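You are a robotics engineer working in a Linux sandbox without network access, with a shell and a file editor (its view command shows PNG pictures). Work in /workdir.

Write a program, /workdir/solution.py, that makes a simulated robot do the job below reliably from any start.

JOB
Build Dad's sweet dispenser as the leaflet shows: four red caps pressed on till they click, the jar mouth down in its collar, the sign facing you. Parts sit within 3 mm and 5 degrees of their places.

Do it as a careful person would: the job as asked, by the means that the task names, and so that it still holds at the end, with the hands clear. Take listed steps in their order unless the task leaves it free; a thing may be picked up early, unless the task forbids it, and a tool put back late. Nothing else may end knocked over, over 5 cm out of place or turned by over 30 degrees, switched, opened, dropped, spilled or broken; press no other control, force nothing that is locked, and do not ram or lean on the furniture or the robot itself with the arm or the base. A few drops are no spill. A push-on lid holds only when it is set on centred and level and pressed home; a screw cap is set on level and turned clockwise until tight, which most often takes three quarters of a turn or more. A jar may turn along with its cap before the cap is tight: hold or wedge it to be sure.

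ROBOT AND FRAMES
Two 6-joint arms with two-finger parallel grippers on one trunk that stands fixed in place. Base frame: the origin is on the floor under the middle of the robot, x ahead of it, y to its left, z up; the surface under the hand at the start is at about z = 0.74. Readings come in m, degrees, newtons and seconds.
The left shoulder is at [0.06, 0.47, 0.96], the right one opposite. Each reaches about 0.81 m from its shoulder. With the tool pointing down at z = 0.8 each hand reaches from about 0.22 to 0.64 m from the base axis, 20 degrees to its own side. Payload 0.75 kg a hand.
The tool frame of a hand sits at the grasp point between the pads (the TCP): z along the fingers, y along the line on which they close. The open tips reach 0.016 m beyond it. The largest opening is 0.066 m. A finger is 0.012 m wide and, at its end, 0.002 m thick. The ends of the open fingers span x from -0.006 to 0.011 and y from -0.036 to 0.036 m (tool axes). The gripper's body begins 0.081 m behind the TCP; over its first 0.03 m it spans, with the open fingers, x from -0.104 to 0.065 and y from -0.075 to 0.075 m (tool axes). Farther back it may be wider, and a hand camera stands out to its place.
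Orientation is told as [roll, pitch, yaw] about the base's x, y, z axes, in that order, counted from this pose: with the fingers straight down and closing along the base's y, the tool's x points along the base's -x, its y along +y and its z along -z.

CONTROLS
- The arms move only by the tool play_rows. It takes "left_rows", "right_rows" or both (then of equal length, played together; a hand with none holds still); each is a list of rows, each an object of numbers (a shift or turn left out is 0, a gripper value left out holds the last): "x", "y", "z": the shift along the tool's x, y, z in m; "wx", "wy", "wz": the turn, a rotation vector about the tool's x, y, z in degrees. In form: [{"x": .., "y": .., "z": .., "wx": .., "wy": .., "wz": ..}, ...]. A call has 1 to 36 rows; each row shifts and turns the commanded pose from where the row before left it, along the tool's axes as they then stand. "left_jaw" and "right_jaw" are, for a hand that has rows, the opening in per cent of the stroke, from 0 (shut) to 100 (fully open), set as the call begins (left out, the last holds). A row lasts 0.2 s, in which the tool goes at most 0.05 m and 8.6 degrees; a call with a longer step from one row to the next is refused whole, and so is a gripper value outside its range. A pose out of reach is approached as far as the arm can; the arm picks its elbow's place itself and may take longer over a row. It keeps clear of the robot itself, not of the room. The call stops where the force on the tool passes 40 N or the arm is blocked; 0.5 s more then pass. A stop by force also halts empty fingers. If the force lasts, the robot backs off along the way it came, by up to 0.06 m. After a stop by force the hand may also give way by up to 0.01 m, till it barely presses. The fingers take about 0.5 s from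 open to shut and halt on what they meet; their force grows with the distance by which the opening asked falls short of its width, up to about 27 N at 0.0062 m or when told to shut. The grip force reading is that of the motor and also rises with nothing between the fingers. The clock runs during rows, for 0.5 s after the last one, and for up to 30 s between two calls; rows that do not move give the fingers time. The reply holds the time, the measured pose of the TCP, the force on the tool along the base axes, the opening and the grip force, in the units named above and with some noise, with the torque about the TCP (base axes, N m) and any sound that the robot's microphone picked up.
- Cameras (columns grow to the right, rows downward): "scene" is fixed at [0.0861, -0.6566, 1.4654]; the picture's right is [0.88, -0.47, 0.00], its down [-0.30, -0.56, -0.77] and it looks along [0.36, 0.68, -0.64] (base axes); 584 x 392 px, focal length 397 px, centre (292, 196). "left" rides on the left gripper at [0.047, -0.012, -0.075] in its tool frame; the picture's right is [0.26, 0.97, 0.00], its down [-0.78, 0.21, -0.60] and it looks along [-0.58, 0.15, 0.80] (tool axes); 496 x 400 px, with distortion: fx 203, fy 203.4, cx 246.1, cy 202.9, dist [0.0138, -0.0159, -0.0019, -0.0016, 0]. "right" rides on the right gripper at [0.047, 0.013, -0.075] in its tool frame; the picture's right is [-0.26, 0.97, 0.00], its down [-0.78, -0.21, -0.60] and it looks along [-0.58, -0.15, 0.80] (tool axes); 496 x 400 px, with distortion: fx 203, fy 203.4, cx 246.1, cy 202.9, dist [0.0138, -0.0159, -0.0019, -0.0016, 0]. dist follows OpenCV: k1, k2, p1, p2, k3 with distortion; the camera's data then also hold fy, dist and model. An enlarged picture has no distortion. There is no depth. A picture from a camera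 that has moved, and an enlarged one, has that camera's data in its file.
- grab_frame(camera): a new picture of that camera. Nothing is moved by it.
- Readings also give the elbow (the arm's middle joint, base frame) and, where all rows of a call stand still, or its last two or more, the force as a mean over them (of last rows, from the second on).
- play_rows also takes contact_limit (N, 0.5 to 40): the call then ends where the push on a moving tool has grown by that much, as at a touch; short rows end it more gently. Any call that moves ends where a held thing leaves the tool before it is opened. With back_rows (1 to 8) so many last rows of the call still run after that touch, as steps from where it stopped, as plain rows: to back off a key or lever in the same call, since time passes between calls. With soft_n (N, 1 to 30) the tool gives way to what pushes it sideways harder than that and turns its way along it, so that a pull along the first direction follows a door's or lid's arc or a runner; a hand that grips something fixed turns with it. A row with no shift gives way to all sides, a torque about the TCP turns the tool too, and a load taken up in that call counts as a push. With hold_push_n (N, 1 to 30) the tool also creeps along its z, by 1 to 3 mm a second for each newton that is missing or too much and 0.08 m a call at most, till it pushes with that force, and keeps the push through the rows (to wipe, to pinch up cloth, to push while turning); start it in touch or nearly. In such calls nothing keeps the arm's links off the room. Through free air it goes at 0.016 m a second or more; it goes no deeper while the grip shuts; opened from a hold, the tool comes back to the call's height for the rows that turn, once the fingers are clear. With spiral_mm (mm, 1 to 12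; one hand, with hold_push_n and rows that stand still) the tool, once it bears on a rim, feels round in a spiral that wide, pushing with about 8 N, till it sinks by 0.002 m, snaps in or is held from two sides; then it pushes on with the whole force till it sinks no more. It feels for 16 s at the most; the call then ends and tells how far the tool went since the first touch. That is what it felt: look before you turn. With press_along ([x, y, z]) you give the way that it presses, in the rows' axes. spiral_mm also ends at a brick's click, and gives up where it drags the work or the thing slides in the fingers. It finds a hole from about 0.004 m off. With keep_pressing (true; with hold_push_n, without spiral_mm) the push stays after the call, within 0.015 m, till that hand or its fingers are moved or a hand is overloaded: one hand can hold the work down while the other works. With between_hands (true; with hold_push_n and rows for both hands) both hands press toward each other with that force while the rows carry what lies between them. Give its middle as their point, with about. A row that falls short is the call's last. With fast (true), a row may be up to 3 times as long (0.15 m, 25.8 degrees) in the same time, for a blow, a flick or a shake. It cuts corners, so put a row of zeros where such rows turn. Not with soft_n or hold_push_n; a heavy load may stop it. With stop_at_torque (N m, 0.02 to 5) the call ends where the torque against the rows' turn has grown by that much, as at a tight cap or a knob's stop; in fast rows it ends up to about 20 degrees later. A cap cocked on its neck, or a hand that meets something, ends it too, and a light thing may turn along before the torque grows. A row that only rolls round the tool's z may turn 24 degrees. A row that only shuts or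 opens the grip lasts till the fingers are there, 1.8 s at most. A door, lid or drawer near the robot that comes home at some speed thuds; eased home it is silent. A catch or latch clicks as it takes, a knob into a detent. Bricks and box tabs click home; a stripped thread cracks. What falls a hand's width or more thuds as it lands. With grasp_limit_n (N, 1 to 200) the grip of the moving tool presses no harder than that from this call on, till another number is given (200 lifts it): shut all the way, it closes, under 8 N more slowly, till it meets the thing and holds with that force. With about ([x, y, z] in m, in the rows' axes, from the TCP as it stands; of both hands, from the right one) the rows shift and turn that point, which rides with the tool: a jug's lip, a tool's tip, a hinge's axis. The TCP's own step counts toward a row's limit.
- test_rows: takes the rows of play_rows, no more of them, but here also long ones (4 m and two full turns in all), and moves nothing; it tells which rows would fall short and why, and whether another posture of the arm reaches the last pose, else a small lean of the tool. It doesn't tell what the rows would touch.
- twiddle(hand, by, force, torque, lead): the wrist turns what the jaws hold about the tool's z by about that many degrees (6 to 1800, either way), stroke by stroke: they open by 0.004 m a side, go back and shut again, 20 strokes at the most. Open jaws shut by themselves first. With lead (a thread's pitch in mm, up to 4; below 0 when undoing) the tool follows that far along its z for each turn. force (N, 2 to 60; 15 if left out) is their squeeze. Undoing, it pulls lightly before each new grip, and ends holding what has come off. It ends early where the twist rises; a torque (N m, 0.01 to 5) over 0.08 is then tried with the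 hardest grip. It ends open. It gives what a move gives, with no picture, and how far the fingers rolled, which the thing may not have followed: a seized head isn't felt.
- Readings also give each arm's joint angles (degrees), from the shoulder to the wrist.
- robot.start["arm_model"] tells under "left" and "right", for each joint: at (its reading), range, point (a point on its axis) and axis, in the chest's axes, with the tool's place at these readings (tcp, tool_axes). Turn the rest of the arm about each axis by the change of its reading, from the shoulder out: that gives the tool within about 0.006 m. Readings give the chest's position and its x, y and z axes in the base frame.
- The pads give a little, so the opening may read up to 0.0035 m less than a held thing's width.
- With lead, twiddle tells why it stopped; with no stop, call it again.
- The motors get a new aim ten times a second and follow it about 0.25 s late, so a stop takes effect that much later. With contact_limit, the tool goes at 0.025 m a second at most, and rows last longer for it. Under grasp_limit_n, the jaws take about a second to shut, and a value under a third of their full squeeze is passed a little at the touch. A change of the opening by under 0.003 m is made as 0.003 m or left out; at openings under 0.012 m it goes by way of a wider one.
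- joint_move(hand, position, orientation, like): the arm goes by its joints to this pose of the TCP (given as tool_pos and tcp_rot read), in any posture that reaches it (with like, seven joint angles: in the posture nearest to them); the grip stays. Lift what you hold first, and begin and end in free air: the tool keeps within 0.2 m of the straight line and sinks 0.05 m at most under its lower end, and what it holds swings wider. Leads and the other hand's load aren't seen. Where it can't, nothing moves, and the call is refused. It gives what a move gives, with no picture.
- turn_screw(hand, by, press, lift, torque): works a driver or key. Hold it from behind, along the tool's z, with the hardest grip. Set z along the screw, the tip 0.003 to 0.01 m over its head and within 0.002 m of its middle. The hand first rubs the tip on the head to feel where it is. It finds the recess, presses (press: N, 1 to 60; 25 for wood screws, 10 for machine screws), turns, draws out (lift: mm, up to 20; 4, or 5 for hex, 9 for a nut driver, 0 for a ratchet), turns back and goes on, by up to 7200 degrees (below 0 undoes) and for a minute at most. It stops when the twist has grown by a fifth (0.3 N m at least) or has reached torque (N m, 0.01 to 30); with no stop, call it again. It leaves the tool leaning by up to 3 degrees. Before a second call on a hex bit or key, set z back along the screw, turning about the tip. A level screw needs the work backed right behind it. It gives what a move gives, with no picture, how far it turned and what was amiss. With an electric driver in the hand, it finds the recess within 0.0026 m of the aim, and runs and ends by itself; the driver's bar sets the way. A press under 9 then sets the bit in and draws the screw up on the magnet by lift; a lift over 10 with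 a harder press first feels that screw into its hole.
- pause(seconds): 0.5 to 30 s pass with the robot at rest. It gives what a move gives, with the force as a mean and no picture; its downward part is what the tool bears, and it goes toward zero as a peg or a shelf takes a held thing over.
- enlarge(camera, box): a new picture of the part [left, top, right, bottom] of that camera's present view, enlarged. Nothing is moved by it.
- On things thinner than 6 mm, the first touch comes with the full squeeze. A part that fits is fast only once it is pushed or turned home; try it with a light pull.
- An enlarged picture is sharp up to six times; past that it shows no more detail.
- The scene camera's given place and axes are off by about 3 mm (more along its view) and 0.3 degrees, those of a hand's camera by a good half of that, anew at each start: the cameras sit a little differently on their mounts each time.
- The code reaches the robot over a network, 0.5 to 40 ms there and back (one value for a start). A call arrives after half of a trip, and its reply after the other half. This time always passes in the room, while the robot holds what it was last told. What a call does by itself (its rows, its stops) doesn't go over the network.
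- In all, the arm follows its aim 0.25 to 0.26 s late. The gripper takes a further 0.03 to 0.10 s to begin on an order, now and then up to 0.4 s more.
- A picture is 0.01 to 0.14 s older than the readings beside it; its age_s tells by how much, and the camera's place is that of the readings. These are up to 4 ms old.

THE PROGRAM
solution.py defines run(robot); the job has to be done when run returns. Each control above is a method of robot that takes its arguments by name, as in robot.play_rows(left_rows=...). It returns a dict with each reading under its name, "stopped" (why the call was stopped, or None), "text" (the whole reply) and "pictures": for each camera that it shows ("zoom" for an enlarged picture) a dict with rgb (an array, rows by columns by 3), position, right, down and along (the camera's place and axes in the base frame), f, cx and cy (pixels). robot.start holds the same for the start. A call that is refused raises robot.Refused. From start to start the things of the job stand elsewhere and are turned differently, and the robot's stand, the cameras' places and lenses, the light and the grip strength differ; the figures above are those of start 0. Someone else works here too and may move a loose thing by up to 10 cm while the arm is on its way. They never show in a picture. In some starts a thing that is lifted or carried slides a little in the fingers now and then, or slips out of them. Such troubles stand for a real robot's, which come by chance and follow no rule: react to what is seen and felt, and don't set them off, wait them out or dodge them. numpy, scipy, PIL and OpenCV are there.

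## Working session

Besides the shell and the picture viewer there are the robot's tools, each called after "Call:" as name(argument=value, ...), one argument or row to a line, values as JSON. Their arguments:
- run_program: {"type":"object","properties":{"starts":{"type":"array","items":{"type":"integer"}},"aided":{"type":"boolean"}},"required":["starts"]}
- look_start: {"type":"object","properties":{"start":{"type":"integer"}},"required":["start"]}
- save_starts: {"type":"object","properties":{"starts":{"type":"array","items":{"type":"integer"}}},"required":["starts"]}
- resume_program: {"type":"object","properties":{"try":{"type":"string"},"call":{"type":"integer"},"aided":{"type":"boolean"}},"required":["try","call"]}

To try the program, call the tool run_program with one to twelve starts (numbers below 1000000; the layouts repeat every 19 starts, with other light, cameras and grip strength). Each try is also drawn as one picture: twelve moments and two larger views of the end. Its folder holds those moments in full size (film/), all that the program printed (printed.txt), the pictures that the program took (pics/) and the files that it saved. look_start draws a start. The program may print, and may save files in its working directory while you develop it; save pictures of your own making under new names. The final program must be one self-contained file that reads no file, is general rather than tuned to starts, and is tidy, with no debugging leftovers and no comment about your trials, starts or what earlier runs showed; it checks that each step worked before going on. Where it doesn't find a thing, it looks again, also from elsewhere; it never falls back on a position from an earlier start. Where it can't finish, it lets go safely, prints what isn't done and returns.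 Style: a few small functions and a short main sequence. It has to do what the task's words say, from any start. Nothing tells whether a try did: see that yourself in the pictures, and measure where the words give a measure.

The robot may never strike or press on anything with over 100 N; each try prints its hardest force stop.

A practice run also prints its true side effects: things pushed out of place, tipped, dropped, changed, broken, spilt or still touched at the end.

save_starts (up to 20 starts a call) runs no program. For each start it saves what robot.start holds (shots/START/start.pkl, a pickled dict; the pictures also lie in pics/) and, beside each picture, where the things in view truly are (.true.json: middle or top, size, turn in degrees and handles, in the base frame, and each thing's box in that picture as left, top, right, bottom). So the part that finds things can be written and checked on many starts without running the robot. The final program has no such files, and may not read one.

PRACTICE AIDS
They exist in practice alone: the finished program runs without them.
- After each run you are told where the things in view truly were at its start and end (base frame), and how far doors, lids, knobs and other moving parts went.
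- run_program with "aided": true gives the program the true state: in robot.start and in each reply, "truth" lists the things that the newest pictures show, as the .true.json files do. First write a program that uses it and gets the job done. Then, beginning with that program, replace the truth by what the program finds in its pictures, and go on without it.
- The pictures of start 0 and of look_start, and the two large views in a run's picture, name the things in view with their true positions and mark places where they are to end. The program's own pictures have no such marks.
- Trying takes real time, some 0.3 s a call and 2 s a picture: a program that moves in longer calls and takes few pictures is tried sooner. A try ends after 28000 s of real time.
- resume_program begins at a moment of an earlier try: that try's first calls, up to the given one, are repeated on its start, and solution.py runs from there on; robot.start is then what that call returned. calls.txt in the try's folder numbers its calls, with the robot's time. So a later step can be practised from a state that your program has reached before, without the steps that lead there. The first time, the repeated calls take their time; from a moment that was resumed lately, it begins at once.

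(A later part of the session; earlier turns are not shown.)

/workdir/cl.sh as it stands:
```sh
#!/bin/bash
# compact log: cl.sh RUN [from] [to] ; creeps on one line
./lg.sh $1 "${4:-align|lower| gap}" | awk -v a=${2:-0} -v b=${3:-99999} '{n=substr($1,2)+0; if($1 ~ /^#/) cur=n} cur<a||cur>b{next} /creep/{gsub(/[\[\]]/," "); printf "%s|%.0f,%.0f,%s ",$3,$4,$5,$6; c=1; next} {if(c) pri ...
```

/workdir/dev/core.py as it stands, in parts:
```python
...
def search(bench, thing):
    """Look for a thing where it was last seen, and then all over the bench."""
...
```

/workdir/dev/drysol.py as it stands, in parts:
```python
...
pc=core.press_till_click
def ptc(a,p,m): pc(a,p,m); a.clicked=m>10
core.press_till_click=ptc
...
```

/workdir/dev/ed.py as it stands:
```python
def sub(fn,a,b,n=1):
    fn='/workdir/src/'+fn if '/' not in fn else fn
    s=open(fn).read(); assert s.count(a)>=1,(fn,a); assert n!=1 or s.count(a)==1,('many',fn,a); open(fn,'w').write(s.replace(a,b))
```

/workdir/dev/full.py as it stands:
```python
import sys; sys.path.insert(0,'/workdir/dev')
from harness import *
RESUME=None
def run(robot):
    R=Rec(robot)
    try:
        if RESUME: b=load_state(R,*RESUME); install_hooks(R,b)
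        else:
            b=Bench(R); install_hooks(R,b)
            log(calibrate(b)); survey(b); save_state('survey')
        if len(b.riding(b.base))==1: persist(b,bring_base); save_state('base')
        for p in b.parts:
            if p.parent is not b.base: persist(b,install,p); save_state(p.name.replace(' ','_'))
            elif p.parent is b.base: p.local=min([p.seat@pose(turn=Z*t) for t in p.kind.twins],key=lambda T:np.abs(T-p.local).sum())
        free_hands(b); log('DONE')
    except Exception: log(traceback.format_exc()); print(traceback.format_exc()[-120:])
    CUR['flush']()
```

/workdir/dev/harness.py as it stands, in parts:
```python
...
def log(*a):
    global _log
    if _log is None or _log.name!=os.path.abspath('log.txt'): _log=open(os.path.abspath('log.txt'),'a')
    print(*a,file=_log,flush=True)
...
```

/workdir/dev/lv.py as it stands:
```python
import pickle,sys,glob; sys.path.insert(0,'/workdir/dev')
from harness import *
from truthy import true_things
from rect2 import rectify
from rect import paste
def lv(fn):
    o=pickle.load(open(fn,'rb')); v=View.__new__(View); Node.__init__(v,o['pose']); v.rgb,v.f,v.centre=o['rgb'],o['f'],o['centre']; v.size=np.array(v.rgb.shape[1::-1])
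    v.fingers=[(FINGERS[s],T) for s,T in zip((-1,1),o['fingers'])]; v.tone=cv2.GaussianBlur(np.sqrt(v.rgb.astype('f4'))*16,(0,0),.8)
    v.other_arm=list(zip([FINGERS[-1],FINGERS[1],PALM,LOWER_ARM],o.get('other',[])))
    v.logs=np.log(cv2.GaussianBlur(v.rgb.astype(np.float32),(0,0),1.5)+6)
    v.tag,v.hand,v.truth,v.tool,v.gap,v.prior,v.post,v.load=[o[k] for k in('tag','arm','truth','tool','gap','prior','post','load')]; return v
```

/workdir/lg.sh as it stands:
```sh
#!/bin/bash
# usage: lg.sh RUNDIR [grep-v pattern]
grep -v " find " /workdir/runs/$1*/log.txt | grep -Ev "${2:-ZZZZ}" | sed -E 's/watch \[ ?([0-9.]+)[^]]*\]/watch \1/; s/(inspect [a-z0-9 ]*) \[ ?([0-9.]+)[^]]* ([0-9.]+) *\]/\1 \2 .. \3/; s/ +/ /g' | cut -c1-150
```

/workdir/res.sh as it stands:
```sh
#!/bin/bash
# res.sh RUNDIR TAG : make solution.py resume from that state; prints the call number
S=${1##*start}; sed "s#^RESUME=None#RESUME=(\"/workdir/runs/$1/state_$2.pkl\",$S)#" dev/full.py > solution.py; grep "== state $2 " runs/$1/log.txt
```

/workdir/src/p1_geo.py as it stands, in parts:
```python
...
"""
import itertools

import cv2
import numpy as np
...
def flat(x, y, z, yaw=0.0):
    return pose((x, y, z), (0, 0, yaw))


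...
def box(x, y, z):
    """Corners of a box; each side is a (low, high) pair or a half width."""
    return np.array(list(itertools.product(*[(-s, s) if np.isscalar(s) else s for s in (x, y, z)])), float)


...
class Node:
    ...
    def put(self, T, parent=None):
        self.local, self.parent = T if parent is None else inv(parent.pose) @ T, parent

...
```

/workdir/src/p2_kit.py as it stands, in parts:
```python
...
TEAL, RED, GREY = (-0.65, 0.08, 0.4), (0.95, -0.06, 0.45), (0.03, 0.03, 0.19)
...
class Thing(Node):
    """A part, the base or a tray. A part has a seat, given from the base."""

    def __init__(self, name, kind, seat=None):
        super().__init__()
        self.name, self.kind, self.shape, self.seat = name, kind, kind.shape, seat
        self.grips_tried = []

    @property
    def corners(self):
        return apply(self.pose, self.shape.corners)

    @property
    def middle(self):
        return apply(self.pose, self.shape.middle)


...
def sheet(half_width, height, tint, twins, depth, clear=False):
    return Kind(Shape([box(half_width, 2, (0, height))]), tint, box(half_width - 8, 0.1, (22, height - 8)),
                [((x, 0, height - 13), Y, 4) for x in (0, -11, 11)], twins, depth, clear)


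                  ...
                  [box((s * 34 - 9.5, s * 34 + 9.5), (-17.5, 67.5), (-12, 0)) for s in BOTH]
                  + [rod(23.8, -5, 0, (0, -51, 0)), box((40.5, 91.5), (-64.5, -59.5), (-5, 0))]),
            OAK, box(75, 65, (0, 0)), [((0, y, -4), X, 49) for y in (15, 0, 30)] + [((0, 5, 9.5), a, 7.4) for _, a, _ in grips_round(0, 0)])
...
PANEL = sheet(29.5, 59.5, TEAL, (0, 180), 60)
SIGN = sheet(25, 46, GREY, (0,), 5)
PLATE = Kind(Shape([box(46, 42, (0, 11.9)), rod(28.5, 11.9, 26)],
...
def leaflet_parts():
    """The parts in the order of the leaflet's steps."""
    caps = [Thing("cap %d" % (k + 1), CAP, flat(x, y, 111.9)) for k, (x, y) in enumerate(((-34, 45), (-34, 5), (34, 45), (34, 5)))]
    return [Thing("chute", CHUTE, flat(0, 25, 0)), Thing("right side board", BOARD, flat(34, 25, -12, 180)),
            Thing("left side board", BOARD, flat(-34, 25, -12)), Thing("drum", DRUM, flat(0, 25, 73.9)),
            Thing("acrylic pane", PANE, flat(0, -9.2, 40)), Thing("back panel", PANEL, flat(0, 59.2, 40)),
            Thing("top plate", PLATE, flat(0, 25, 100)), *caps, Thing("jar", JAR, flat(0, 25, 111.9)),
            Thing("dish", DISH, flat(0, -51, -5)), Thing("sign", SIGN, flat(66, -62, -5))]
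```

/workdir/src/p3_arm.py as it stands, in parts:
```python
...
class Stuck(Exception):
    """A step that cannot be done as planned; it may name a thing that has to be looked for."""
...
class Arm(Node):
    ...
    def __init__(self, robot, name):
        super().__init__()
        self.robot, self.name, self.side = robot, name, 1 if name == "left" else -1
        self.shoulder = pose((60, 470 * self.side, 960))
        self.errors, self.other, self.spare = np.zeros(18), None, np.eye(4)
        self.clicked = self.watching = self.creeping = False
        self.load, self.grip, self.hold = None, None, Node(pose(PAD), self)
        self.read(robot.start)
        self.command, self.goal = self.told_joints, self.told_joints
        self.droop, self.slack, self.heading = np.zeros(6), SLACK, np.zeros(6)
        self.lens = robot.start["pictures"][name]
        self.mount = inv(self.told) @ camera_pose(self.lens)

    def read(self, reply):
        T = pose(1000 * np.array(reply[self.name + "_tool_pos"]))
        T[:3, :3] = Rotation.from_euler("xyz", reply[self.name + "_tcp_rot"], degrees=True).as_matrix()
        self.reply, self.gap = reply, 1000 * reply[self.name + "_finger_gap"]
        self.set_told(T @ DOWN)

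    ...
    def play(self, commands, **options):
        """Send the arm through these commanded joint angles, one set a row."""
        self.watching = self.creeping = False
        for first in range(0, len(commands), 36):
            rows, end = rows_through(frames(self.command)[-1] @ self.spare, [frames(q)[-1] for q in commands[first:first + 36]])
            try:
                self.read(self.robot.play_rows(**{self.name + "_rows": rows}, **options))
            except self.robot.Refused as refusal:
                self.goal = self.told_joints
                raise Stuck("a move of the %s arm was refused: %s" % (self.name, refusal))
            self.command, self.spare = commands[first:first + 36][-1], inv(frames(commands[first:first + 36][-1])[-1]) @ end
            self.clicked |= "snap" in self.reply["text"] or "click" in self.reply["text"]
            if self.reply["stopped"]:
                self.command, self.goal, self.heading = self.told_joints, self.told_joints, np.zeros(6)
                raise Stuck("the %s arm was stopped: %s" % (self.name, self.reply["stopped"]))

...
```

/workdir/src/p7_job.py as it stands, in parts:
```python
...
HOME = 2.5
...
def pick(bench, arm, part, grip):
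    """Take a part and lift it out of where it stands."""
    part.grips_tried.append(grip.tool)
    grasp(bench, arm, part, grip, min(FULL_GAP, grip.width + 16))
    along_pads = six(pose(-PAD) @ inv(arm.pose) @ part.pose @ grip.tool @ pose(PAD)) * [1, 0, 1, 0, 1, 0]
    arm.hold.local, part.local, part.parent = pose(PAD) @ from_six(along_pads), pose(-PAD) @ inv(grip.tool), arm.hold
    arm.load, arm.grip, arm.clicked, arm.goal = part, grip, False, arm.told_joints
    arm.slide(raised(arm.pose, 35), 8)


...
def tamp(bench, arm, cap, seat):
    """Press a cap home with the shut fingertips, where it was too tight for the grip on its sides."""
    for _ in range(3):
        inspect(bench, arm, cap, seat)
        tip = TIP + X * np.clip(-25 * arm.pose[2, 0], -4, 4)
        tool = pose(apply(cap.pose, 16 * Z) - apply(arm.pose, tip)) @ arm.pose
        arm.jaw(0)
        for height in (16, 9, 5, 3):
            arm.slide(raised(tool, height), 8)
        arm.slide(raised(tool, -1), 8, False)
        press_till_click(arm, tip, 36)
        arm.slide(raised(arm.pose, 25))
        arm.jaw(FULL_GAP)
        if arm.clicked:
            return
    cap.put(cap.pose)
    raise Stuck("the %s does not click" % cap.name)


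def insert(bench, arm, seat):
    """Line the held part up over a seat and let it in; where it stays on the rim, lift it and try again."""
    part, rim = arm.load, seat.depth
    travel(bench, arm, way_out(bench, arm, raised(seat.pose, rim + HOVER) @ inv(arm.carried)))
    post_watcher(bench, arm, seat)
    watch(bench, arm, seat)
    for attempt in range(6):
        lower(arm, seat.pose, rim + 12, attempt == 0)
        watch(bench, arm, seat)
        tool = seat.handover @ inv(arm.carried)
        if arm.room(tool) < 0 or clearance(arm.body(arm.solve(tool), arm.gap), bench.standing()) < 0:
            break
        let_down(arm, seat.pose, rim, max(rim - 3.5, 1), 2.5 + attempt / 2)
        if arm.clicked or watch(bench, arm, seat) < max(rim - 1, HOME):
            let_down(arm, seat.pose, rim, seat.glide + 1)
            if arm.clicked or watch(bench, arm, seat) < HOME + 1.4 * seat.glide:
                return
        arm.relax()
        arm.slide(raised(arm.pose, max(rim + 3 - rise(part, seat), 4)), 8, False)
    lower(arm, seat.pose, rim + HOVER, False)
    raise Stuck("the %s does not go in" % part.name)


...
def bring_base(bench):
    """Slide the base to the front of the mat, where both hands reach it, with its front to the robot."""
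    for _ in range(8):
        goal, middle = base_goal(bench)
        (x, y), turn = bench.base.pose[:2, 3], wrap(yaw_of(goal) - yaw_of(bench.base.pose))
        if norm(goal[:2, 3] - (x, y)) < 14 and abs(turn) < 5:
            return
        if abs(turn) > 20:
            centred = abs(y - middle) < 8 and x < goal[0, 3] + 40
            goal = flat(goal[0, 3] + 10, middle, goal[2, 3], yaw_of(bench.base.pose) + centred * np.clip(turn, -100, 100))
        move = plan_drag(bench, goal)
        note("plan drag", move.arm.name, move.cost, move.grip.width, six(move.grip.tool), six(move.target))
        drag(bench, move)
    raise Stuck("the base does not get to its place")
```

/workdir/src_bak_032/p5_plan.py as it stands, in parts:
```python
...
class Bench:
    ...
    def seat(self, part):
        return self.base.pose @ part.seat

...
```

```bash
cd /workdir; ./cl.sh 038_start48 0 999 "align|lower| gap|in hand" | cut -c1-230
```

```text
#237 plan acrylic pane right True 3.1 [ 8.1 0 54.5 0 -150 0 ]
#244 grasp acrylic pane [0.8 0.4 0.1 0 0 0.2]
#250 watch 2 9.6 [-1 0.3 -1.4 -0.4 0.1 -0.1] at [ 4.6 -12.8 100.4 1.3 -0.6 0.1] rise 100.8
#253 watch 2 9.2 [-0.8 0.5 1.9 0.4 -0.4 0 ] at [-1.9 -0.3 69.2 -0.3 -0.4 0.4] rise 69.4
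69.2|-2,0,69.2 65.4|-1,1,65.4 64.3|-1,0,64.3 63.6|0,1,63.6 61.9|0,0,61.9 61.9|0,0,61.9 60.9|0,0,60.9 60.1|0,-1,60.9 59.3|0,-1,59.7 58.5|0,0,59.2 57.7|-1,-1,59.2 56.1|2,1,56.1 
#266 watch 2 9.1 [ 0.4 0.4 -1.7 0.3 0.6 -0.1] at [ 1.1 0.8 57.2 -1.7 -0.9 0.1] rise 57.7
57.2|1,1,57.2 55.4|2,1,56.3 52.7|0,1,55.1 48.1|0,1,48.1 42.5|2,0,42.5 37.5|0,1,39.9 33.9|0,0,36.7 31.4|1,-1,33.6 30.2|1,-1,32.5 29.4|0,0,31 28.6|0,0,30.8 27.8|-1,0,30.4 27.0|-1,-2,28.7 
#280 watch 2 8.7 [ 0.2 -0.1 0.3 0 -0.4 -0.2] at [ 0.1 -0.1 27.9 -1 0.5 0.6] rise 28.2
#286 inspect acrylic pane [8.3] [-0.4 -0.3 -0.1 -0.1 -0.4 0 ]
== state acrylic_pane call 286 time 563.6 632.3 cpu 4
#286 plan back panel right True 5.2 [ 9.4 0 53 0 -140 0 ]
#289 look back panel 8.4 [-0.5 -0.1 -2 0 -0.1 0.1]
#294 grasp back panel [ 0.4 -0.7 1.7 0.2 -0.2 0.3]
#300 watch 2 9.1 [-0.4 0.8 -3.3 0.1 -0.8 0 ] at [ 1.3 9.3 104.7 1.1 -1.1 0.6] rise 105.3
#303 watch 2 9.0 [ 0 0 0.4 0.1 0.9 0 ] at [ 0.1 4 71.8 0 0.9 0 ] rise 72.3
71.8|0,4,71.8 65.9|1,0,65.9 66.4|-1,0,66.4 63.4|-1,0,63.4 60.7|0,-1,60.7 59.9|0,-1,60.7 57.7|1,1,57.7 55.6|1,0,55.6 
#312 watch 2 8.9 [ 0.1 0 0.1 0 0 -0.1] at [ 0.9 0 55.2 -1.8 0.4 0.1] rise 55.4
55.2|1,0,55.2 51.3|0,1,55 48.3|2,1,48.4 43.3|0,1,47.6 41.4|1,-1,41.4 36.4|0,0,38.7 32.7|0,-1,36.1 30.9|1,-1,32.3 29.9|0,0,31.8 29.1|0,0,29.4 28.3|0,0,29.1 27.5|0,0,29.1 26.7|-1,1,28.1 
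#326 watch 2 8.8 [0 -0.1 0.1 0 -0.6 0.1] at [ 0.1 -0.2 27.2 -0.3 0.2 -0.1] rise 27.3
#332 inspect back panel [9.7] [ 0.1 0.4 -0.3 0.2 0.2 0.4]
== state back_panel call 332 time 666.3 724.6 cpu 7
#332 plan top plate right True 5.9 [ 6.4 -1.7 29.3 -20.9 -158.8 -3.7]
#337 look top plate 9.5 [-0.4 0.6 1.6 0.1 -0.1 -0.8]
#341 grasp top plate [ 0.3 1.8 0.8 -0.2 0.1 0 ]
#348 watch 2 9.4 [ 0.5 0.6 -0.3 -0.2 0 0.7] at [ 3 -1.7 25.8 -0.2 -1.5 -0.5] rise 27.2
#351 watch 2 9.4 [-0.1 0 0.1 0 -0.1 0 ] at [ 0.8 -0.1 37.2 -0.1 0.1 0.1] rise 37.3
37.2|1,0,37.2 38.6|0,2,38.6 36.4|-1,1,36.4 29.6|-1,0,29.6 26.6|-1,-1,26.6 24.8|0,1,25.7 21.7|2,-1,21.7 20.9|0,-1,22.3 20.1|0,0,20.9 19.3|1,1,19.7 18.5|1,1,19.6 17.7|-1,1,18.2 16.4|2,-1,16.4 
#365 watch 2 9.4 [ 0 0.1 -0.2 0.3 0.1 0.2] at [ 0.5 -0.6 14.9 -2.3 -0.9 0.5] rise 17.3
14.9|0,-1,14.9 10.2|-1,2,14 3.6|1,1,3.6 2.3|1,1,3.6 1.5|1,0,3.5 0.7|0,-1,3.7 -0.1|2,-1,1.8 -0.9|0,0,2.1 -1.7|0,0,3.3 -2.5|-1,0,3 -3.3|0,0,1.6 
#377 watch 2 9.4 [ 0 0 -0.1 0 -0.1 0 ] at [-0.1 -0.6 2 -1.8 -0.2 -0.5] rise 3.5
#382 watch 2 9.4 [ 0 0 0 0.2 -0.2 0 ] at [-3.3 1.2 38.7 -0.1 0.7 -0.1] rise 39.3
38.7|-3,1,38.7 35.5|0,2,35.5 35.1|0,1,35.1 26.9|1,-2,26.9 23.9|1,-2,23.9 22.8|0,-1,22.8 22.7|0,1,22.7 22.8|-1,1,22.8 21.8|1,0,21.8 21.0|1,0,21.8 19.2|0,0,19.2 18.4|0,0,19.2 17.6|0,0,18.2 16.8|0,0,17.9 16.0|0,0,16.1 
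#398 watch 2 9.3 [0 0 0.2 -0.1 0.1 0.1] at [-0.3 -0.5 15.1 -1 -1.1 0 ] rise 16.8
15.1|0,0,15.1 10.7|0,1,10.7 5.8|-1,2,6.4 3.3|0,1,3.3 2.2|0,-1,3 1.4|0,0,2.5 0.6|1,0,2.1 -0.2|0,1,2.3 -1.0|0,0,2 -1.8|0,0,0.3 
#409 watch 2 9.4 [ 0.1 0.1 -0.3 0.3 0 0.1] at [-0.1 -0.8 0.6 -1 -0.2 -0.1] rise 1.5
#415 inspect top plate [9.7] [-0.6 -0.2 -0.1 -0.5 -0.3 0 ]
== state top_plate call 415 time 767.1 882.5 cpu 14
#415 plan cap 1 right False 17.2 [ -1 0 19.9 -179.3 0 15.7]
#419 look cap 1 9.5 [-1.3 0 -0.9 0.1 0 1.2]
#423 grasp cap 1 [-1 0 0.2 -0.2 -0.2 0.2]
12.7|-1,2,12.7 9.5|-1,2,9.5 4.8|0,0,4.8 3.1|-1,0,3.1 1.7|1,0,1.7 0.4|1,-1,0.4 -0.4|0,0,0.4 -1.2|0,0,0.4 -2.0|0,0,0.4 -2.8|0,0,0.3 -3.6|0,0,0.3 -4.4|-1,1,0.2 
#444 plan cap 1 left True 9.0 [ -2.4 -9 15 -118.9 -91.2 -43.3]
#447 look cap 1 9.7 [ 0.6 0 0.1 0 -0.2 -0.6]
#453 grasp cap 1 [ 2.2 3.6 -2.8 -0.6 0.5 0.3]
#460 watch 2 9.2 [ 1.7 -0.8 -3 0.1 0.1 -0.2] at [ -7.6 -10.2 23 -3.7 -2.6 3.9] rise 23.7
#463 watch 2 8.9 [ 0 0.1 0.1 0.3 -0.9 0.2] at [ 0.6 1.7 27.7 -0.7 1.8 0 ] rise 28.0
27.7|1,2,27.7 25.7|0,1,25.7 22.2|0,1,22.1 16.7|0,0,16.7 9.8|2,-2,9.9 9.0|0,0,9.7 8.2|0,0,9.1 7.4|0,0,8.6 6.2|0,0,6.2 5.4|0,0,6 4.6|0,0,5.9 3.8|-1,0,4.2 
#476 watch 2 8.9 [-0.2 0.1 0.4 -0.3 -1.1 -0.2] at [ 0.3 0.1 3.1 -2.6 1.3 -0.3] rise 3.5
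3.1|0,0,3.1 1.3|1,0,1.3 0.5|1,0,1.1 -0.3|0,0,1.1 -1.1|-1,1,1.8 -1.9|0,1,1.3 -2.7|0,1,1.1 -3.5|0,1,1 
#485 watch 2 9.3 [-0.1 0.1 0.2 -0.3 -0.2 -0.2] at [ 0.1 0 0.6 -2.7 0.8 0.4] rise 1.0
#486 TEXT heard: snap
#486 press 4 [-0.2 0.6 -1.1] [6.8, -5.2, 11.8]
== state cap_1 call 491 time 1029.5 984.8 cpu 23
#491 plan cap 2 right False 10.2 [ -0.3 1 19.9 -137.6 105.6 12 ]
#494 look cap 2 9.7 [-0.4 0.6 -1 0 -0.1 0.6]
#499 grasp cap 2 [-0.3 -1.8 0.6 0.1 -0.1 -0.1]
10.5|0,0,10.5 6.1|-1,0,6.1 4.7|-1,0,4.7 2.9|-1,0,2.9 1.3|0,0,1.3 0.4|1,0,0.4 -0.4|1,0,0.4 -1.2|1,0,0.4 -2.0|-2,2,0.6 -2.8|-2,1,0.6 -3.6|0,0,0.6 
#519 plan cap 2 left True 3.5 [ 0 -6.6 17.8 -116.4 -116.4 -20.5]
#522 look cap 2 9.7 [-0.5 -2.3 1 -0.1 0 0.4]
#527 grasp cap 2 [ 0.6 1.9 -1.4 -0.4 0 0.1]
#534 watch 2 9.4 [-0.2 -0.6 -1.2 0.4 -1.3 0.1] at [-7.1 0.8 23.1 -3.1 0.9 1.7] rise 23.5
#537 watch 2 9.4 [ 0.1 -0.1 -0.2 0.3 0 0 ] at [ 2 -2.1 28.9 0.1 0.8 0.5] rise 29.1
28.9|2,-2,28.9 25.3|0,0,25.3 18.9|0,-1,18.9 13.1|1,-1,13.1 9.8|0,-1,9.8 9.0|0,-1,9.8 8.2|-1,1,8.2 7.4|0,0,8 6.6|0,0,7.9 5.8|0,-1,5.8 5.0|0,0,6.4 4.2|0,1,5.1 
#550 watch 2 9.3 [-0.7 0.4 1.1 -0.4 -4.1 -0.1] at [ 0.9 -0.5 3.6 -4.1 0.3 0.4] rise 4.2
3.6|1,0,3.6 2.3|0,-1,3.7 1.5|0,-1,2.3 0.7|0,-1,1.4 -0.1|0,-1,1.4 -0.9|0,0,1.3 -1.7|0,1,1.7 -2.5|0,1,1.5 
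#559 watch 2 9.1 [ 0.1 0 -0.2 -0.5 -0.6 -0.2] at [ 1.4 -0.5 1 -3.6 0 0.1] rise 1.5
#560 TEXT heard: snap, pop
#560 press 4 [-0.6 1.1 -1.3] [-3.9, 5.3, 11.7]
#563 TEXT heard: snap
== state cap_2 call 565 time 1175.8 1128.4 cpu 33
#565 plan cap 3 right True 9.5 [ 4.7 1.3 18.8 22.2 -168.6 1.9]
#568 look cap 3 9.3 [-0.4 0 -0.1 0.1 0 0.3]
#572 grasp cap 3 [-0.5 0.6 -0.3 0 -0.2 0 ]
#578 watch 2 9.1 [ 0.9 1 -2 -0.1 -0.7 0 ] at [-1.2 1.5 27 0.7 -1.6 -1.3] rise 27.2
#581 watch 2 8.8 [-0.4 -0.1 0.6 0.1 0.5 0.1] at [ 3.9 -1.1 23.6 -0.2 0.4 0 ] rise 23.7
23.6|4,-1,23.6 23.9|2,1,23.9 18.9|2,0,18.9 16.7|0,-1,16.7 10.9|0,-1,10.9 10.1|-2,0,10.1 6.2|0,0,6.2 5.4|0,0,6 4.6|1,0,6 3.8|0,0,5.3 3.0|0,0,3.2 
#593 watch 2 9.4 [-0.2 -0.2 1.2 -0.4 -1.8 -0.1] at [ 0.2 -0.1 2.9 0.6 -1.2 0.1] rise 3.1
2.9|0,0,2.9 1.9|1,0,3.1 1.1|-1,1,2.1 0.3|-1,1,2.2 -0.5|0,1,2 -1.3|2,0,2.1 -2.1|1,0,2.5 
#601 watch 2 8.9 [ 0.1 0.1 -0.1 -0.7 -0.5 -0.2] at [ 0.1 -0.2 1.9 1.3 -1.1 0.5] rise 2.2
#602 press 4 [ 0.6 -2.2 -0.6] [10.0, 8.5, 8.1]
#603 press 7 [ 0.7 -2.8 -0.6] [5.6, 4.2, 8.8]
#604 press 10 [ 0.6 -3.3 -0.7] [-2.6, -3.7, 8.5]
#605 TEXT heard: snap
#605 press 13 [ 1.1 -2.6 -1.8] [-3.4, -4.5, 9.8]
== state cap_3 call 610 time 1206.7 1251.6 cpu 36
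#610 plan cap 4 right True 3.2 [ -6.6 0 17.8 177.3 0 31.3]
#614 look cap 4 9.4 [-0.2 -0.2 -0.5 0 0 0.4]
#619 grasp cap 4 [-0.3 -1.6 0 0.2 0 0.2]
#626 watch 2 9.1 [-0.2 0.5 -0.5 -0.3 -0.2 0 ] at [-3 3.9 30.5 -0.8 0.9 -0.3] rise 30.7
#629 watch 2 9.5 [ 0.4 0.2 -0.8 -0.1 -1 0 ] at [-0.2 0.9 21.8 -0.1 0.8 0.1] rise 22.0
21.8|0,1,21.8 17.2|0,0,17.2 11.4|-1,0,11.4 9.0|-1,0,9 7.3|-1,0,7.3 6.5|2,0,8.2 5.7|0,-1,7.3 4.9|1,0,6.7 4.1|0,-1,5.4 3.3|1,0,5.8 2.5|1,0,4 
#641 watch 2 7.8 [-0.3 -0.2 0.7 0.1 0.5 0 ] at [ 0.5 0.1 2.9 1.1 0.9 -0.3] rise 3.1
2.9|0,0,2.9 2.0|0,-1,2.9 1.2|-1,-1,2.1 0.4|0,-1,2.2 -0.4|0,0,1.9 -1.2|0,0,1.7 -2.0|0,0,1.3 -2.8|0,0,1.1 -3.6|0,0,1 
#651 watch 2 9.6 [-0.1 0 0 0.5 -1.4 0.2] at [ 0.1 1 1.6 1.7 2 -0.2] rise 2.0
#652 press 4 [ 0.4 -0.9 0 ] [-1.0, 0.1, 8.3]
#653 TEXT heard: snap
#653 press 7 [ 0.8 -1.7 -1.1] [0.3, -1.3, 10.0]
== state cap_4 call 658 time 1296.5 1355.1 cpu 40
#658 plan jar right True 4.4 [ 0 9.4 80.5 104.1 -104.1 37.9]
#661 look jar 7.3 [-0.1 -1.2 -0.9 0.3 0.1 1 ]
#666 grasp jar [ 0.6 -2.5 -1.1 0.6 -0.1 0.3]
#673 watch 2 7.0 [ 0.8 0.1 -1.7 -0.8 -1.1 -1.2] at [-2.7 11.9 28.3 2.6 1.4 0.5] rise 30.0
#676 watch 2 6.9 [ 0.2 0.3 -0.5 -0.4 0.9 -0.1] at [-0.6 -3.4 23.6 -1.3 0.3 0.4] rise 24.2
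23.5|-1,-3,23.6 18.4|0,1,18.4 16.1|0,0,16.1 16.5|-1,0,16.5 15.0|1,-1,15 14.2|1,-1,14.6 13.4|-1,0,13.9 11.0|0,0,11 10.2|-1,1,10.4 
#686 watch 2 7.0 [ 0.2 0.2 -0.5 -0.4 -0.7 0 ] at [-0.8 2 11 1 -0.4 -0.1] rise 11.6
11.1|-1,2,11 9.1|-2,0,12.4 7.6|1,1,7.6 4.3|1,1,5.6 2.6|0,-1,5.5 0.9|0,1,0.9 
#693 watch 2 7.3 [-0.3 0 -0.2 -0.2 -0.7 -0.3] at [-0.7 3.2 0.9 1.9 -0.3 0.2] rise 1.9
#699 inspect jar 7.8 . 3.7 [ 0.5 -1.3 0.2 -0.7 -0.1 0.5]
== state jar call 699 time 1395.4 1434.3 cpu 45
#699 plan dish left True 3.4 [ 7.8 2.1 21 19.6 -148.9 5.3]
#702 look dish 7.7 [ 0.6 -1.1 0.4 0.1 0 -0.4]
#706 grasp dish [-0.5 -1.3 -0.3 -0.3 -0.3 0.2]
#713 watch 2 7.8 [-0.4 -0.9 -0.3 -1.7 2.3 -1 ] at [ 1.2 5.7 48.7 -0.2 3.1 -0.5] rise 50.3
#716 watch 2 8.0 [ 0.5 0 -0.4 1.5 -2.3 0.9] at [ 0.7 -1.1 13 -1.3 -3.1 0 ] rise 14.5
13.0|1,-1,13 9.9|2,-2,9.9 9.3|0,2,9.3 8.8|-1,0,8.8 7.3|0,-1,7.3 6.0|2,0,6 4.4|1,-1,4.4 1.7|2,-1,1.7 0.9|1,0,1.6 0.1|0,0,1.7 -0.7|-1,0,2.5 -1.5|-1,0,2.3 -2.3|-1,0,2.3 
#730 watch 2 8.3 [ 0.1 0.1 -0.1 1.2 -0.9 0.7] at [-2.1 0.4 2.6 -1.6 -3.2 -0.1] rise 4.2
#735 watch 2 8.0 [0 0 0 0.1 0.4 -0.1] at [ 1.3 2.5 18.7 0.3 0.3 -0.3] rise 18.9
18.7|1,2,18.7 15.0|2,-1,15 10.4|2,0,10.4 11.7|-2,2,11.7 8.2|0,1,8.2 6.7|0,0,6.7 6.6|0,0,6.6 5.4|0,0,5.4 4.6|0,0,5.1 3.8|0,1,5 2.5|0,-2,2.5 1.7|0,-1,2.4 0.9|0,-1,2.4 0.1|-1,-1,2.5 -0.7|-1,-1,2.5 -1.5|-1,0,2.7 
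#752 watch 2 8.0 [-0.1 0.1 0.1 0 0.1 0.2] at [-2.3 1.3 2.6 0.2 0.8 -0.1] rise 3.0
2.6|-2,1,2.6 1.8|-1,1,2.4 1.0|-1,1,2.5 0.2|-1,1,2.5 -0.6|-1,0,2.5 -1.4|0,0,2.3 -2.2|0,0,2.3 
#760 watch 2 8.2 [0 0 0.1 0 0.1 0.1] at [-1.5 1.2 2.4 0.2 0.4 0.1] rise 2.6
#765 watch 2 8.1 [ 0.1 -0.1 -0.2 -0.2 -0.2 -0.1] at [ 0.2 2.5 20.1 0.7 -0.2 -0.5] rise 20.4
20.1|0,2,20.1 17.5|1,0,17.5 12.1|1,-1,12.1 11.1|-1,1,11.1 8.1|0,0,8.1 8.2|-1,0,8.2 8.1|-1,0,8.1 7.2|0,1,7.2 5.1|1,0,5.1 4.3|0,-1,4.8 2.3|0,-1,2.3 1.5|0,-1,2.4 0.7|0,-1,2.4 -0.1|0,-1,2.5 -0.9|-1,0,2.7 -1.7|0,1,2.7 
#782 watch 2 8.1 [-0.1 0.1 0.1 0.3 0.3 0.2] at [-1 2 2.6 0.5 0.2 0.2] rise 2.9
2.6|-1,2,2.6 1.8|0,1,2.6 1.0|0,1,2.4 0.2|0,1,2.4 -0.6|0,1,2.4 -1.4|0,1,2.4 -2.2|0,1,2.4 
#790 watch 2 8.2 [0 -0.1 0 -0.3 -0.5 -0.1] at [-1.2 1.8 2.4 0.1 0.1 -0.2] rise 2.5
#796 inspect dish 7.7 . 2.9 [-0.4 1.2 0.7 0.2 -0.4 0.6]
== state dish call 796 time 1581.4 1472.3 cpu 56
#796 plan sign right True 3.9 [ 8.1 0 41 0 -150 0 ]
#800 look sign 9.6 [ 0.3 -0.8 -1.1 -0.1 0 -0.1]
#805 grasp sign [-0.3 -0.6 1.4 -0.1 0.1 -0.2]
#811 watch 2 9.1 [-0.3 0.5 0 0 -1.2 0 ] at [ 9.7 -4.7 26 -0.1 -1.9 0 ] rise 26.8
#814 watch 2 9.1 [ 0.1 0.2 -0.7 0 0.4 -0.2] at [-4.5 1.6 19.8 -0.2 0.4 0.1] rise 20.0
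19.8|-4,2,19.8 17.8|-4,2,17.8 11.4|1,1,11.4 10.0|1,1,10 7.6|1,0,7.6 6.1|1,0,6.1 5.3|-1,0,5.8 4.2|0,0,4.1 3.4|0,1,4 2.4|0,0,2.4 1.6|0,0,1.8 0.5|0,0,0.5 
#827 watch 2 8.9 [0 0 0.1 -0.1 0.4 0 ] at [-0.1 0.2 -0.8 -1.6 -0.1 0.5] rise -0.7
-0.8|0,0,-0.8 
#829 watch 2 9.0 [0 0 0.4 0 -0.1 0 ] at [-0.1 0.3 -0.9 -1.6 -0.3 0.5] rise -0.7
#835 inspect sign 7.9 . 5 [ 1.4 0.8 -0.6 -0.8 -0.1 0.5]
== state sign call 835 time 1620.3 1645.1 cpu 60
DONE
```

View /workdir/runs/038_start48/film.png

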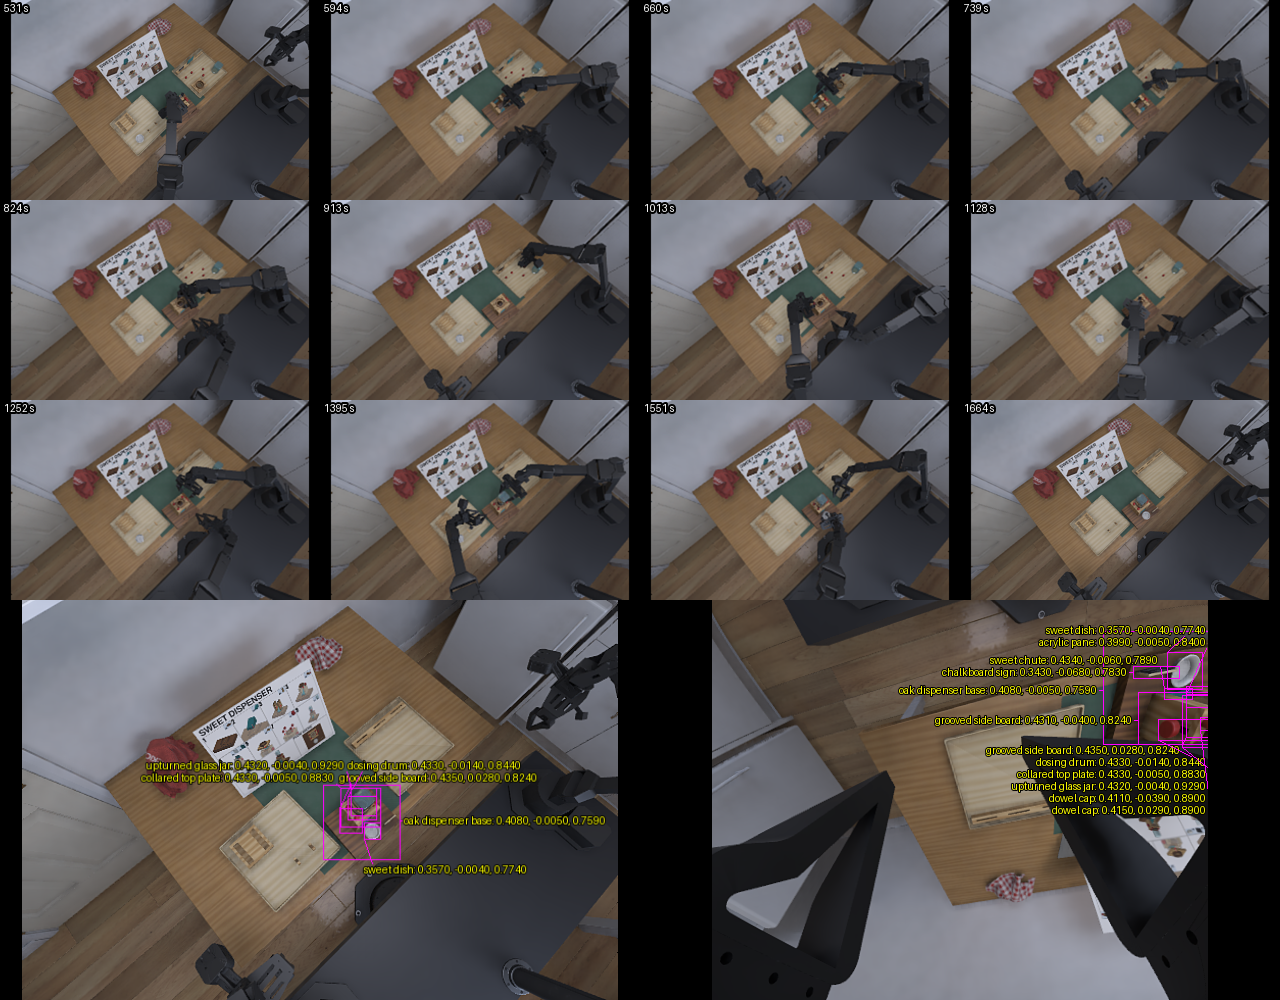

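```bash
cd /workdir && cat dev/zoom.py; ls runs/038_start48/v | tail -8; python3 dev/zoom.py 038_start48 sign 828 829 834 835
```

```text
# zoom.py RUN part view... : crop round a part with its edges drawn
from lv import *
run,name=sys.argv[1:3]; ims=[]
kinds={p.name:p for p in leaflet_parts()}; kinds['base']=Thing('base',BASE)
for n in sys.argv[3:]:
    v=lv(glob.glob('/workdir/runs/%s*/v/%03d.pkl'%(run,int(n)))[0]); ts=[]
    for k,T in v.post.items():
        if k in kinds: kinds[k].put(T); ts.append(kinds[k])
    t=[t for t in ts if name in t.name][0]; px=v.project(apply(inv(v.pose),t.corners)); c=(px.min(0)+px.max(0))/2; r=max(np.ptp(px,axis=0).max()*.6,60); S=4
    o=overlay(v,[t],ts,S); raw=cv2.resize(np.clip(255*(v.rgb/255.)**.8,0,255).astype('u1'),None,fx=S,fy=S,interpolation=cv2.INTER_CUBIC)
    M=np.array([[1,0,-(c[0]-r)*S],[0,1,-(c[1]-r)*S]])*(440/(2*r*S))
    e=Edges(v,t,ts); e.measure(1.2); o=cv2.warpAffine(raw,M,(440,440),flags=cv2.INTER_AREA); o2=o.copy()
    for p,a in zip(e.pixels,e.support): cv2.circle(o2,tuple(np.round((M@np.r_[(p+.5)*S,1])*16).astype(int)),22,(0,255,0) if a>.5 else (255,0,255),-1,cv2.LINE_AA,4)
    ims.append(np.vstack([o,o2]))
cv2.imwrite('/tmp/m.png',np.hstack(ims)[...,::-1])
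828.jpg
828.pkl
829.jpg
829.pkl
834.jpg
834.pkl
835.jpg
835.pkl
```

View /tmp/m.png

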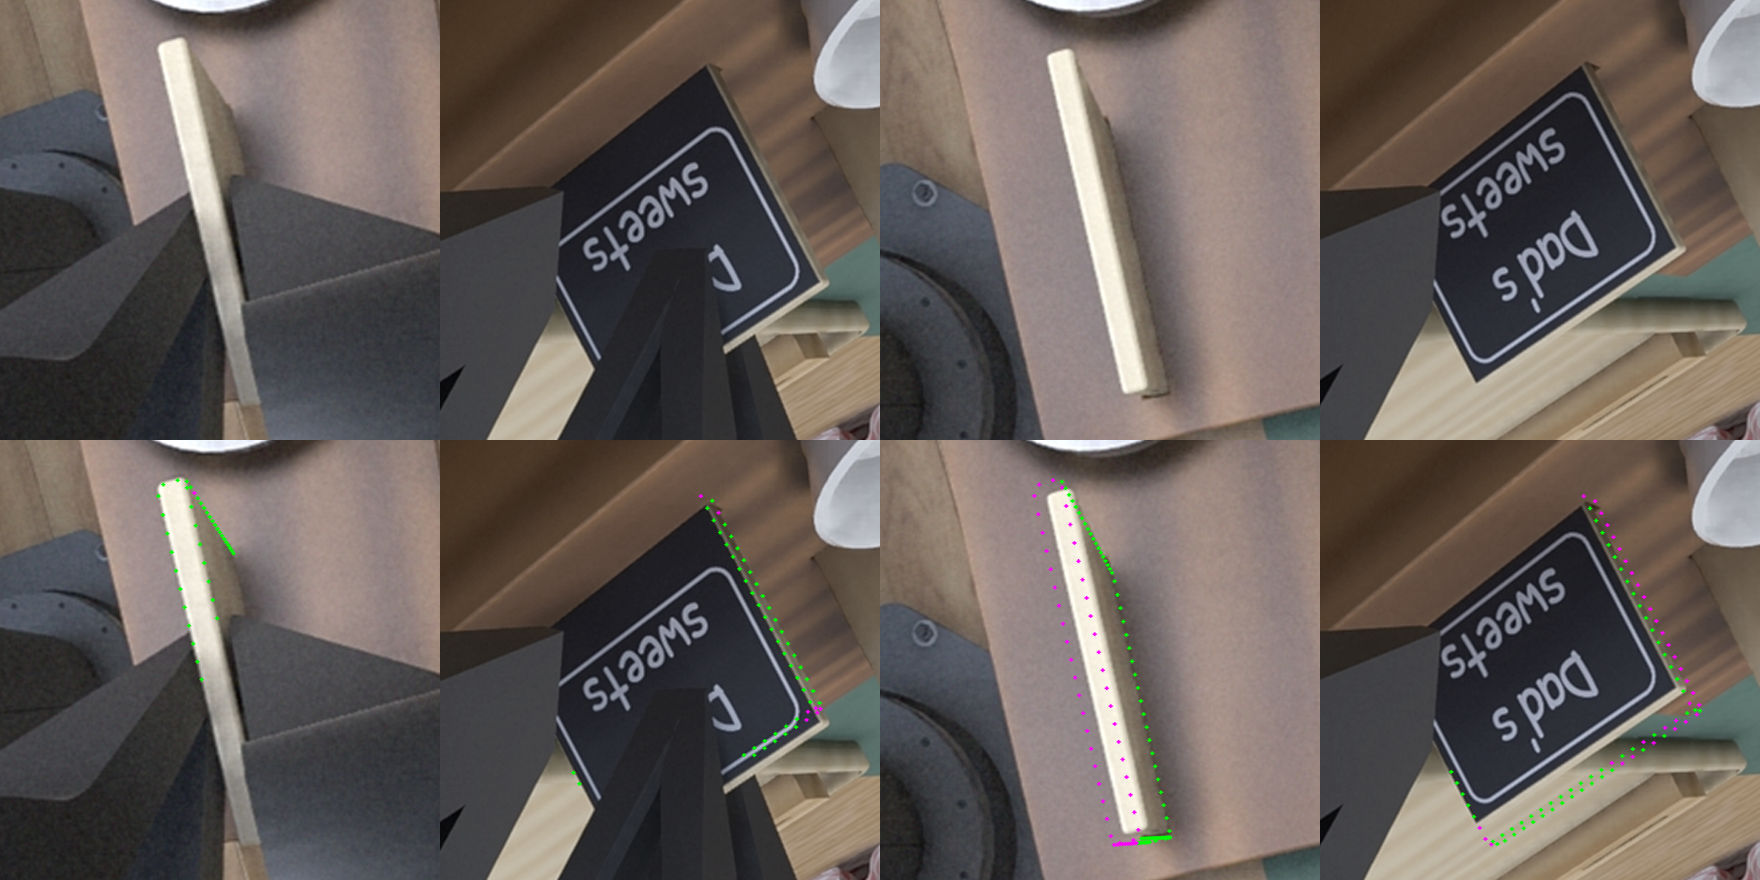

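```bash
cd /workdir && grep -n "clicked" src/*.py | cut -c1-150; grep -rhoE "heard: .*" runs/*/log.txt | sort | uniq -c; python3 - <<'E'
import sys; sys.path.insert(0,'dev')
from ed import sub
sub('p2_kit.py','SIGN = sheet(25, 46, GREY, (0,), 5)','SIGN = sheet(25, 46, GREY, (0,), 10)')
sub('p2_kit.py','box((40.5, 91.5), (-64.5, -59.5), (-5, 0))','box((40.5, 91.5), (-64.5, -59.5), (-10, 0))')
sub('p2_kit.py','flat(66, -62, -5)','flat(66, -62, -10)')
sub('p1_geo.py','import itertools\n','import itertools\nimport re\n')
sub('p3_arm.py','''        self.clicked = self.watching = self.creeping = False
''','''        self.watching, self.creeping, self.sounds = False, False, []
''')
sub('p3_arm.py','''            self.clicked |= "snap" in self.reply["text"] or "click" in self.reply["text"]
''','''            self.sounds += re.findall(r"\\b(snap|click|pop)\\b", self.reply["text"])
''')
sub('p3_arm.py','''    @property
    def carried(self):''','''    @property
    def clicked(self):
        """Whether the part last picked has clicked home, and has not popped off again."""
        return bool(self.sounds) and self.sounds[-1] != "pop"

    @property
    def carried(self):''')
sub('p7_job.py','arm.load, arm.grip, arm.clicked, arm.goal = part, grip, False, arm.told_joints','arm.load, arm.grip, arm.sounds, arm.goal = part, grip, [], arm.told_joints')
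sub('p7_job.py','''        if arm.clicked:
            return
    cap.put(cap.pose)
    raise Stuck("the %s does not click" % cap.name)''','''        if arm.clicked:
            return
    if not arm.sounds:
        cap.put(cap.pose)
        raise Stuck("the %s does not click" % cap.name)''')
sub('p7_job.py','< HOME + 1.4 * seat.glide:','< 4 + 1.3 * seat.glide:')
sub('dev/drysol.py','a.clicked=m>10','a.sounds=["snap"]*(m>10)')
E
cat > sm.py <<'E'
# sm.py NNN : one line per start: part=tries(letters), troubles
import sys,glob,re
for d in sorted(glob.glob('runs/%s_*'%sys.argv[1])):
    out=[]; 
    try: L=open(d+'/log.txt').read().split('\n')
    except OSError: continue
    for i,l in enumerate(L):
        w=l.split()
        if ' plan drag' in l: out.append('drag'+w[3][0].upper())
        elif ' plan ' in l:
            m=re.search(r'plan (.*) (left|right) (True|False) ([\d.]+)',l); n=m.group(1); out.append(' %s%s%s%s'%(n[:2]+n[-1],w[0],m.group(2)[0].upper(),'' if m.group(3)=='True' else '*'))
        elif re.search(r'  lower ',l): out.append('v')
        elif 'STUCK' in l: out.append(' <%s %s>'%(w[0],' '.join(x for x in w[2:] if x!='the')[:60]))
        elif 'TEXT' in l: out.append('{%s}'%l.split('TEXT')[1].strip().replace('heard: ','')[:50])
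        elif ' watch ' in l:
            v=[float(x) for x in re.search(r'\[(.*?)\]',l).group(1).split()]
            if max(map(abs,v[:3]))>4.5 or max(map(abs,v[3:]))>6: out.append('(slid %s %.0f,%.0f)'%(w[0],max(map(abs,v[:3])),max(map(abs,v[3:]))))
        elif l.startswith('DONE'): out.append(' DONE')
        elif 'Error' in l or l.startswith('core.Stuck'): out.append(' !!'+l[:90])
    print(d[5:],''.join(out))
E
python3 build.py && ./res.sh 032_start48 drum && timeout 500 python3 dev/drysol.py 2>&1 | tail -2; python3 sm.py 038; cp dev/full.py solution.py
```

```text
src/p3_arm.py:105:        self.clicked = self.watching = self.creeping = False
src/p3_arm.py:179:            self.clicked |= "snap" in self.reply["text"] or "click" in self.reply["text"]
src/p7_job.py:58:    arm.load, arm.grip, arm.clicked, arm.goal = part, grip, False, arm.told_joints
src/p7_job.py:166:        if height < end or arm.clicked or pressed > (10 if inside and height > HOME else 4):
src/p7_job.py:180:            if arm.clicked or (start - arm.pose)[2, 3] > 8:
src/p7_job.py:203:        if arm.clicked:
src/p7_job.py:222:        if arm.clicked or watch(bench, arm, seat) < max(rim - 1, HOME):
src/p7_job.py:224:            if arm.clicked or watch(bench, arm, seat) < HOME + 1.4 * seat.glide:
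src/p7_job.py:291:        if not arm.clicked:
src/p8_main.py:11:        if part and arm.clicked:
     12 heard: snap
      1 heard: snap, pop
1753 lines
== state drum call 237 time 531.2 401.5 cpu 48
== state sign call 712 time 0.0 0.0 cpu 34
DONE
038_start48  ace#237Rv bal#286Rv toe#332Rvv ca1#415R*v ca1#444Lv{snap} ca2#491R*v ca2#519Lv{snap, pop}{snap} ca3#565Rv{snap} ca4#610Rv{snap} jar#658Rv dih#699Lvvv sin#796Rv DONE
```

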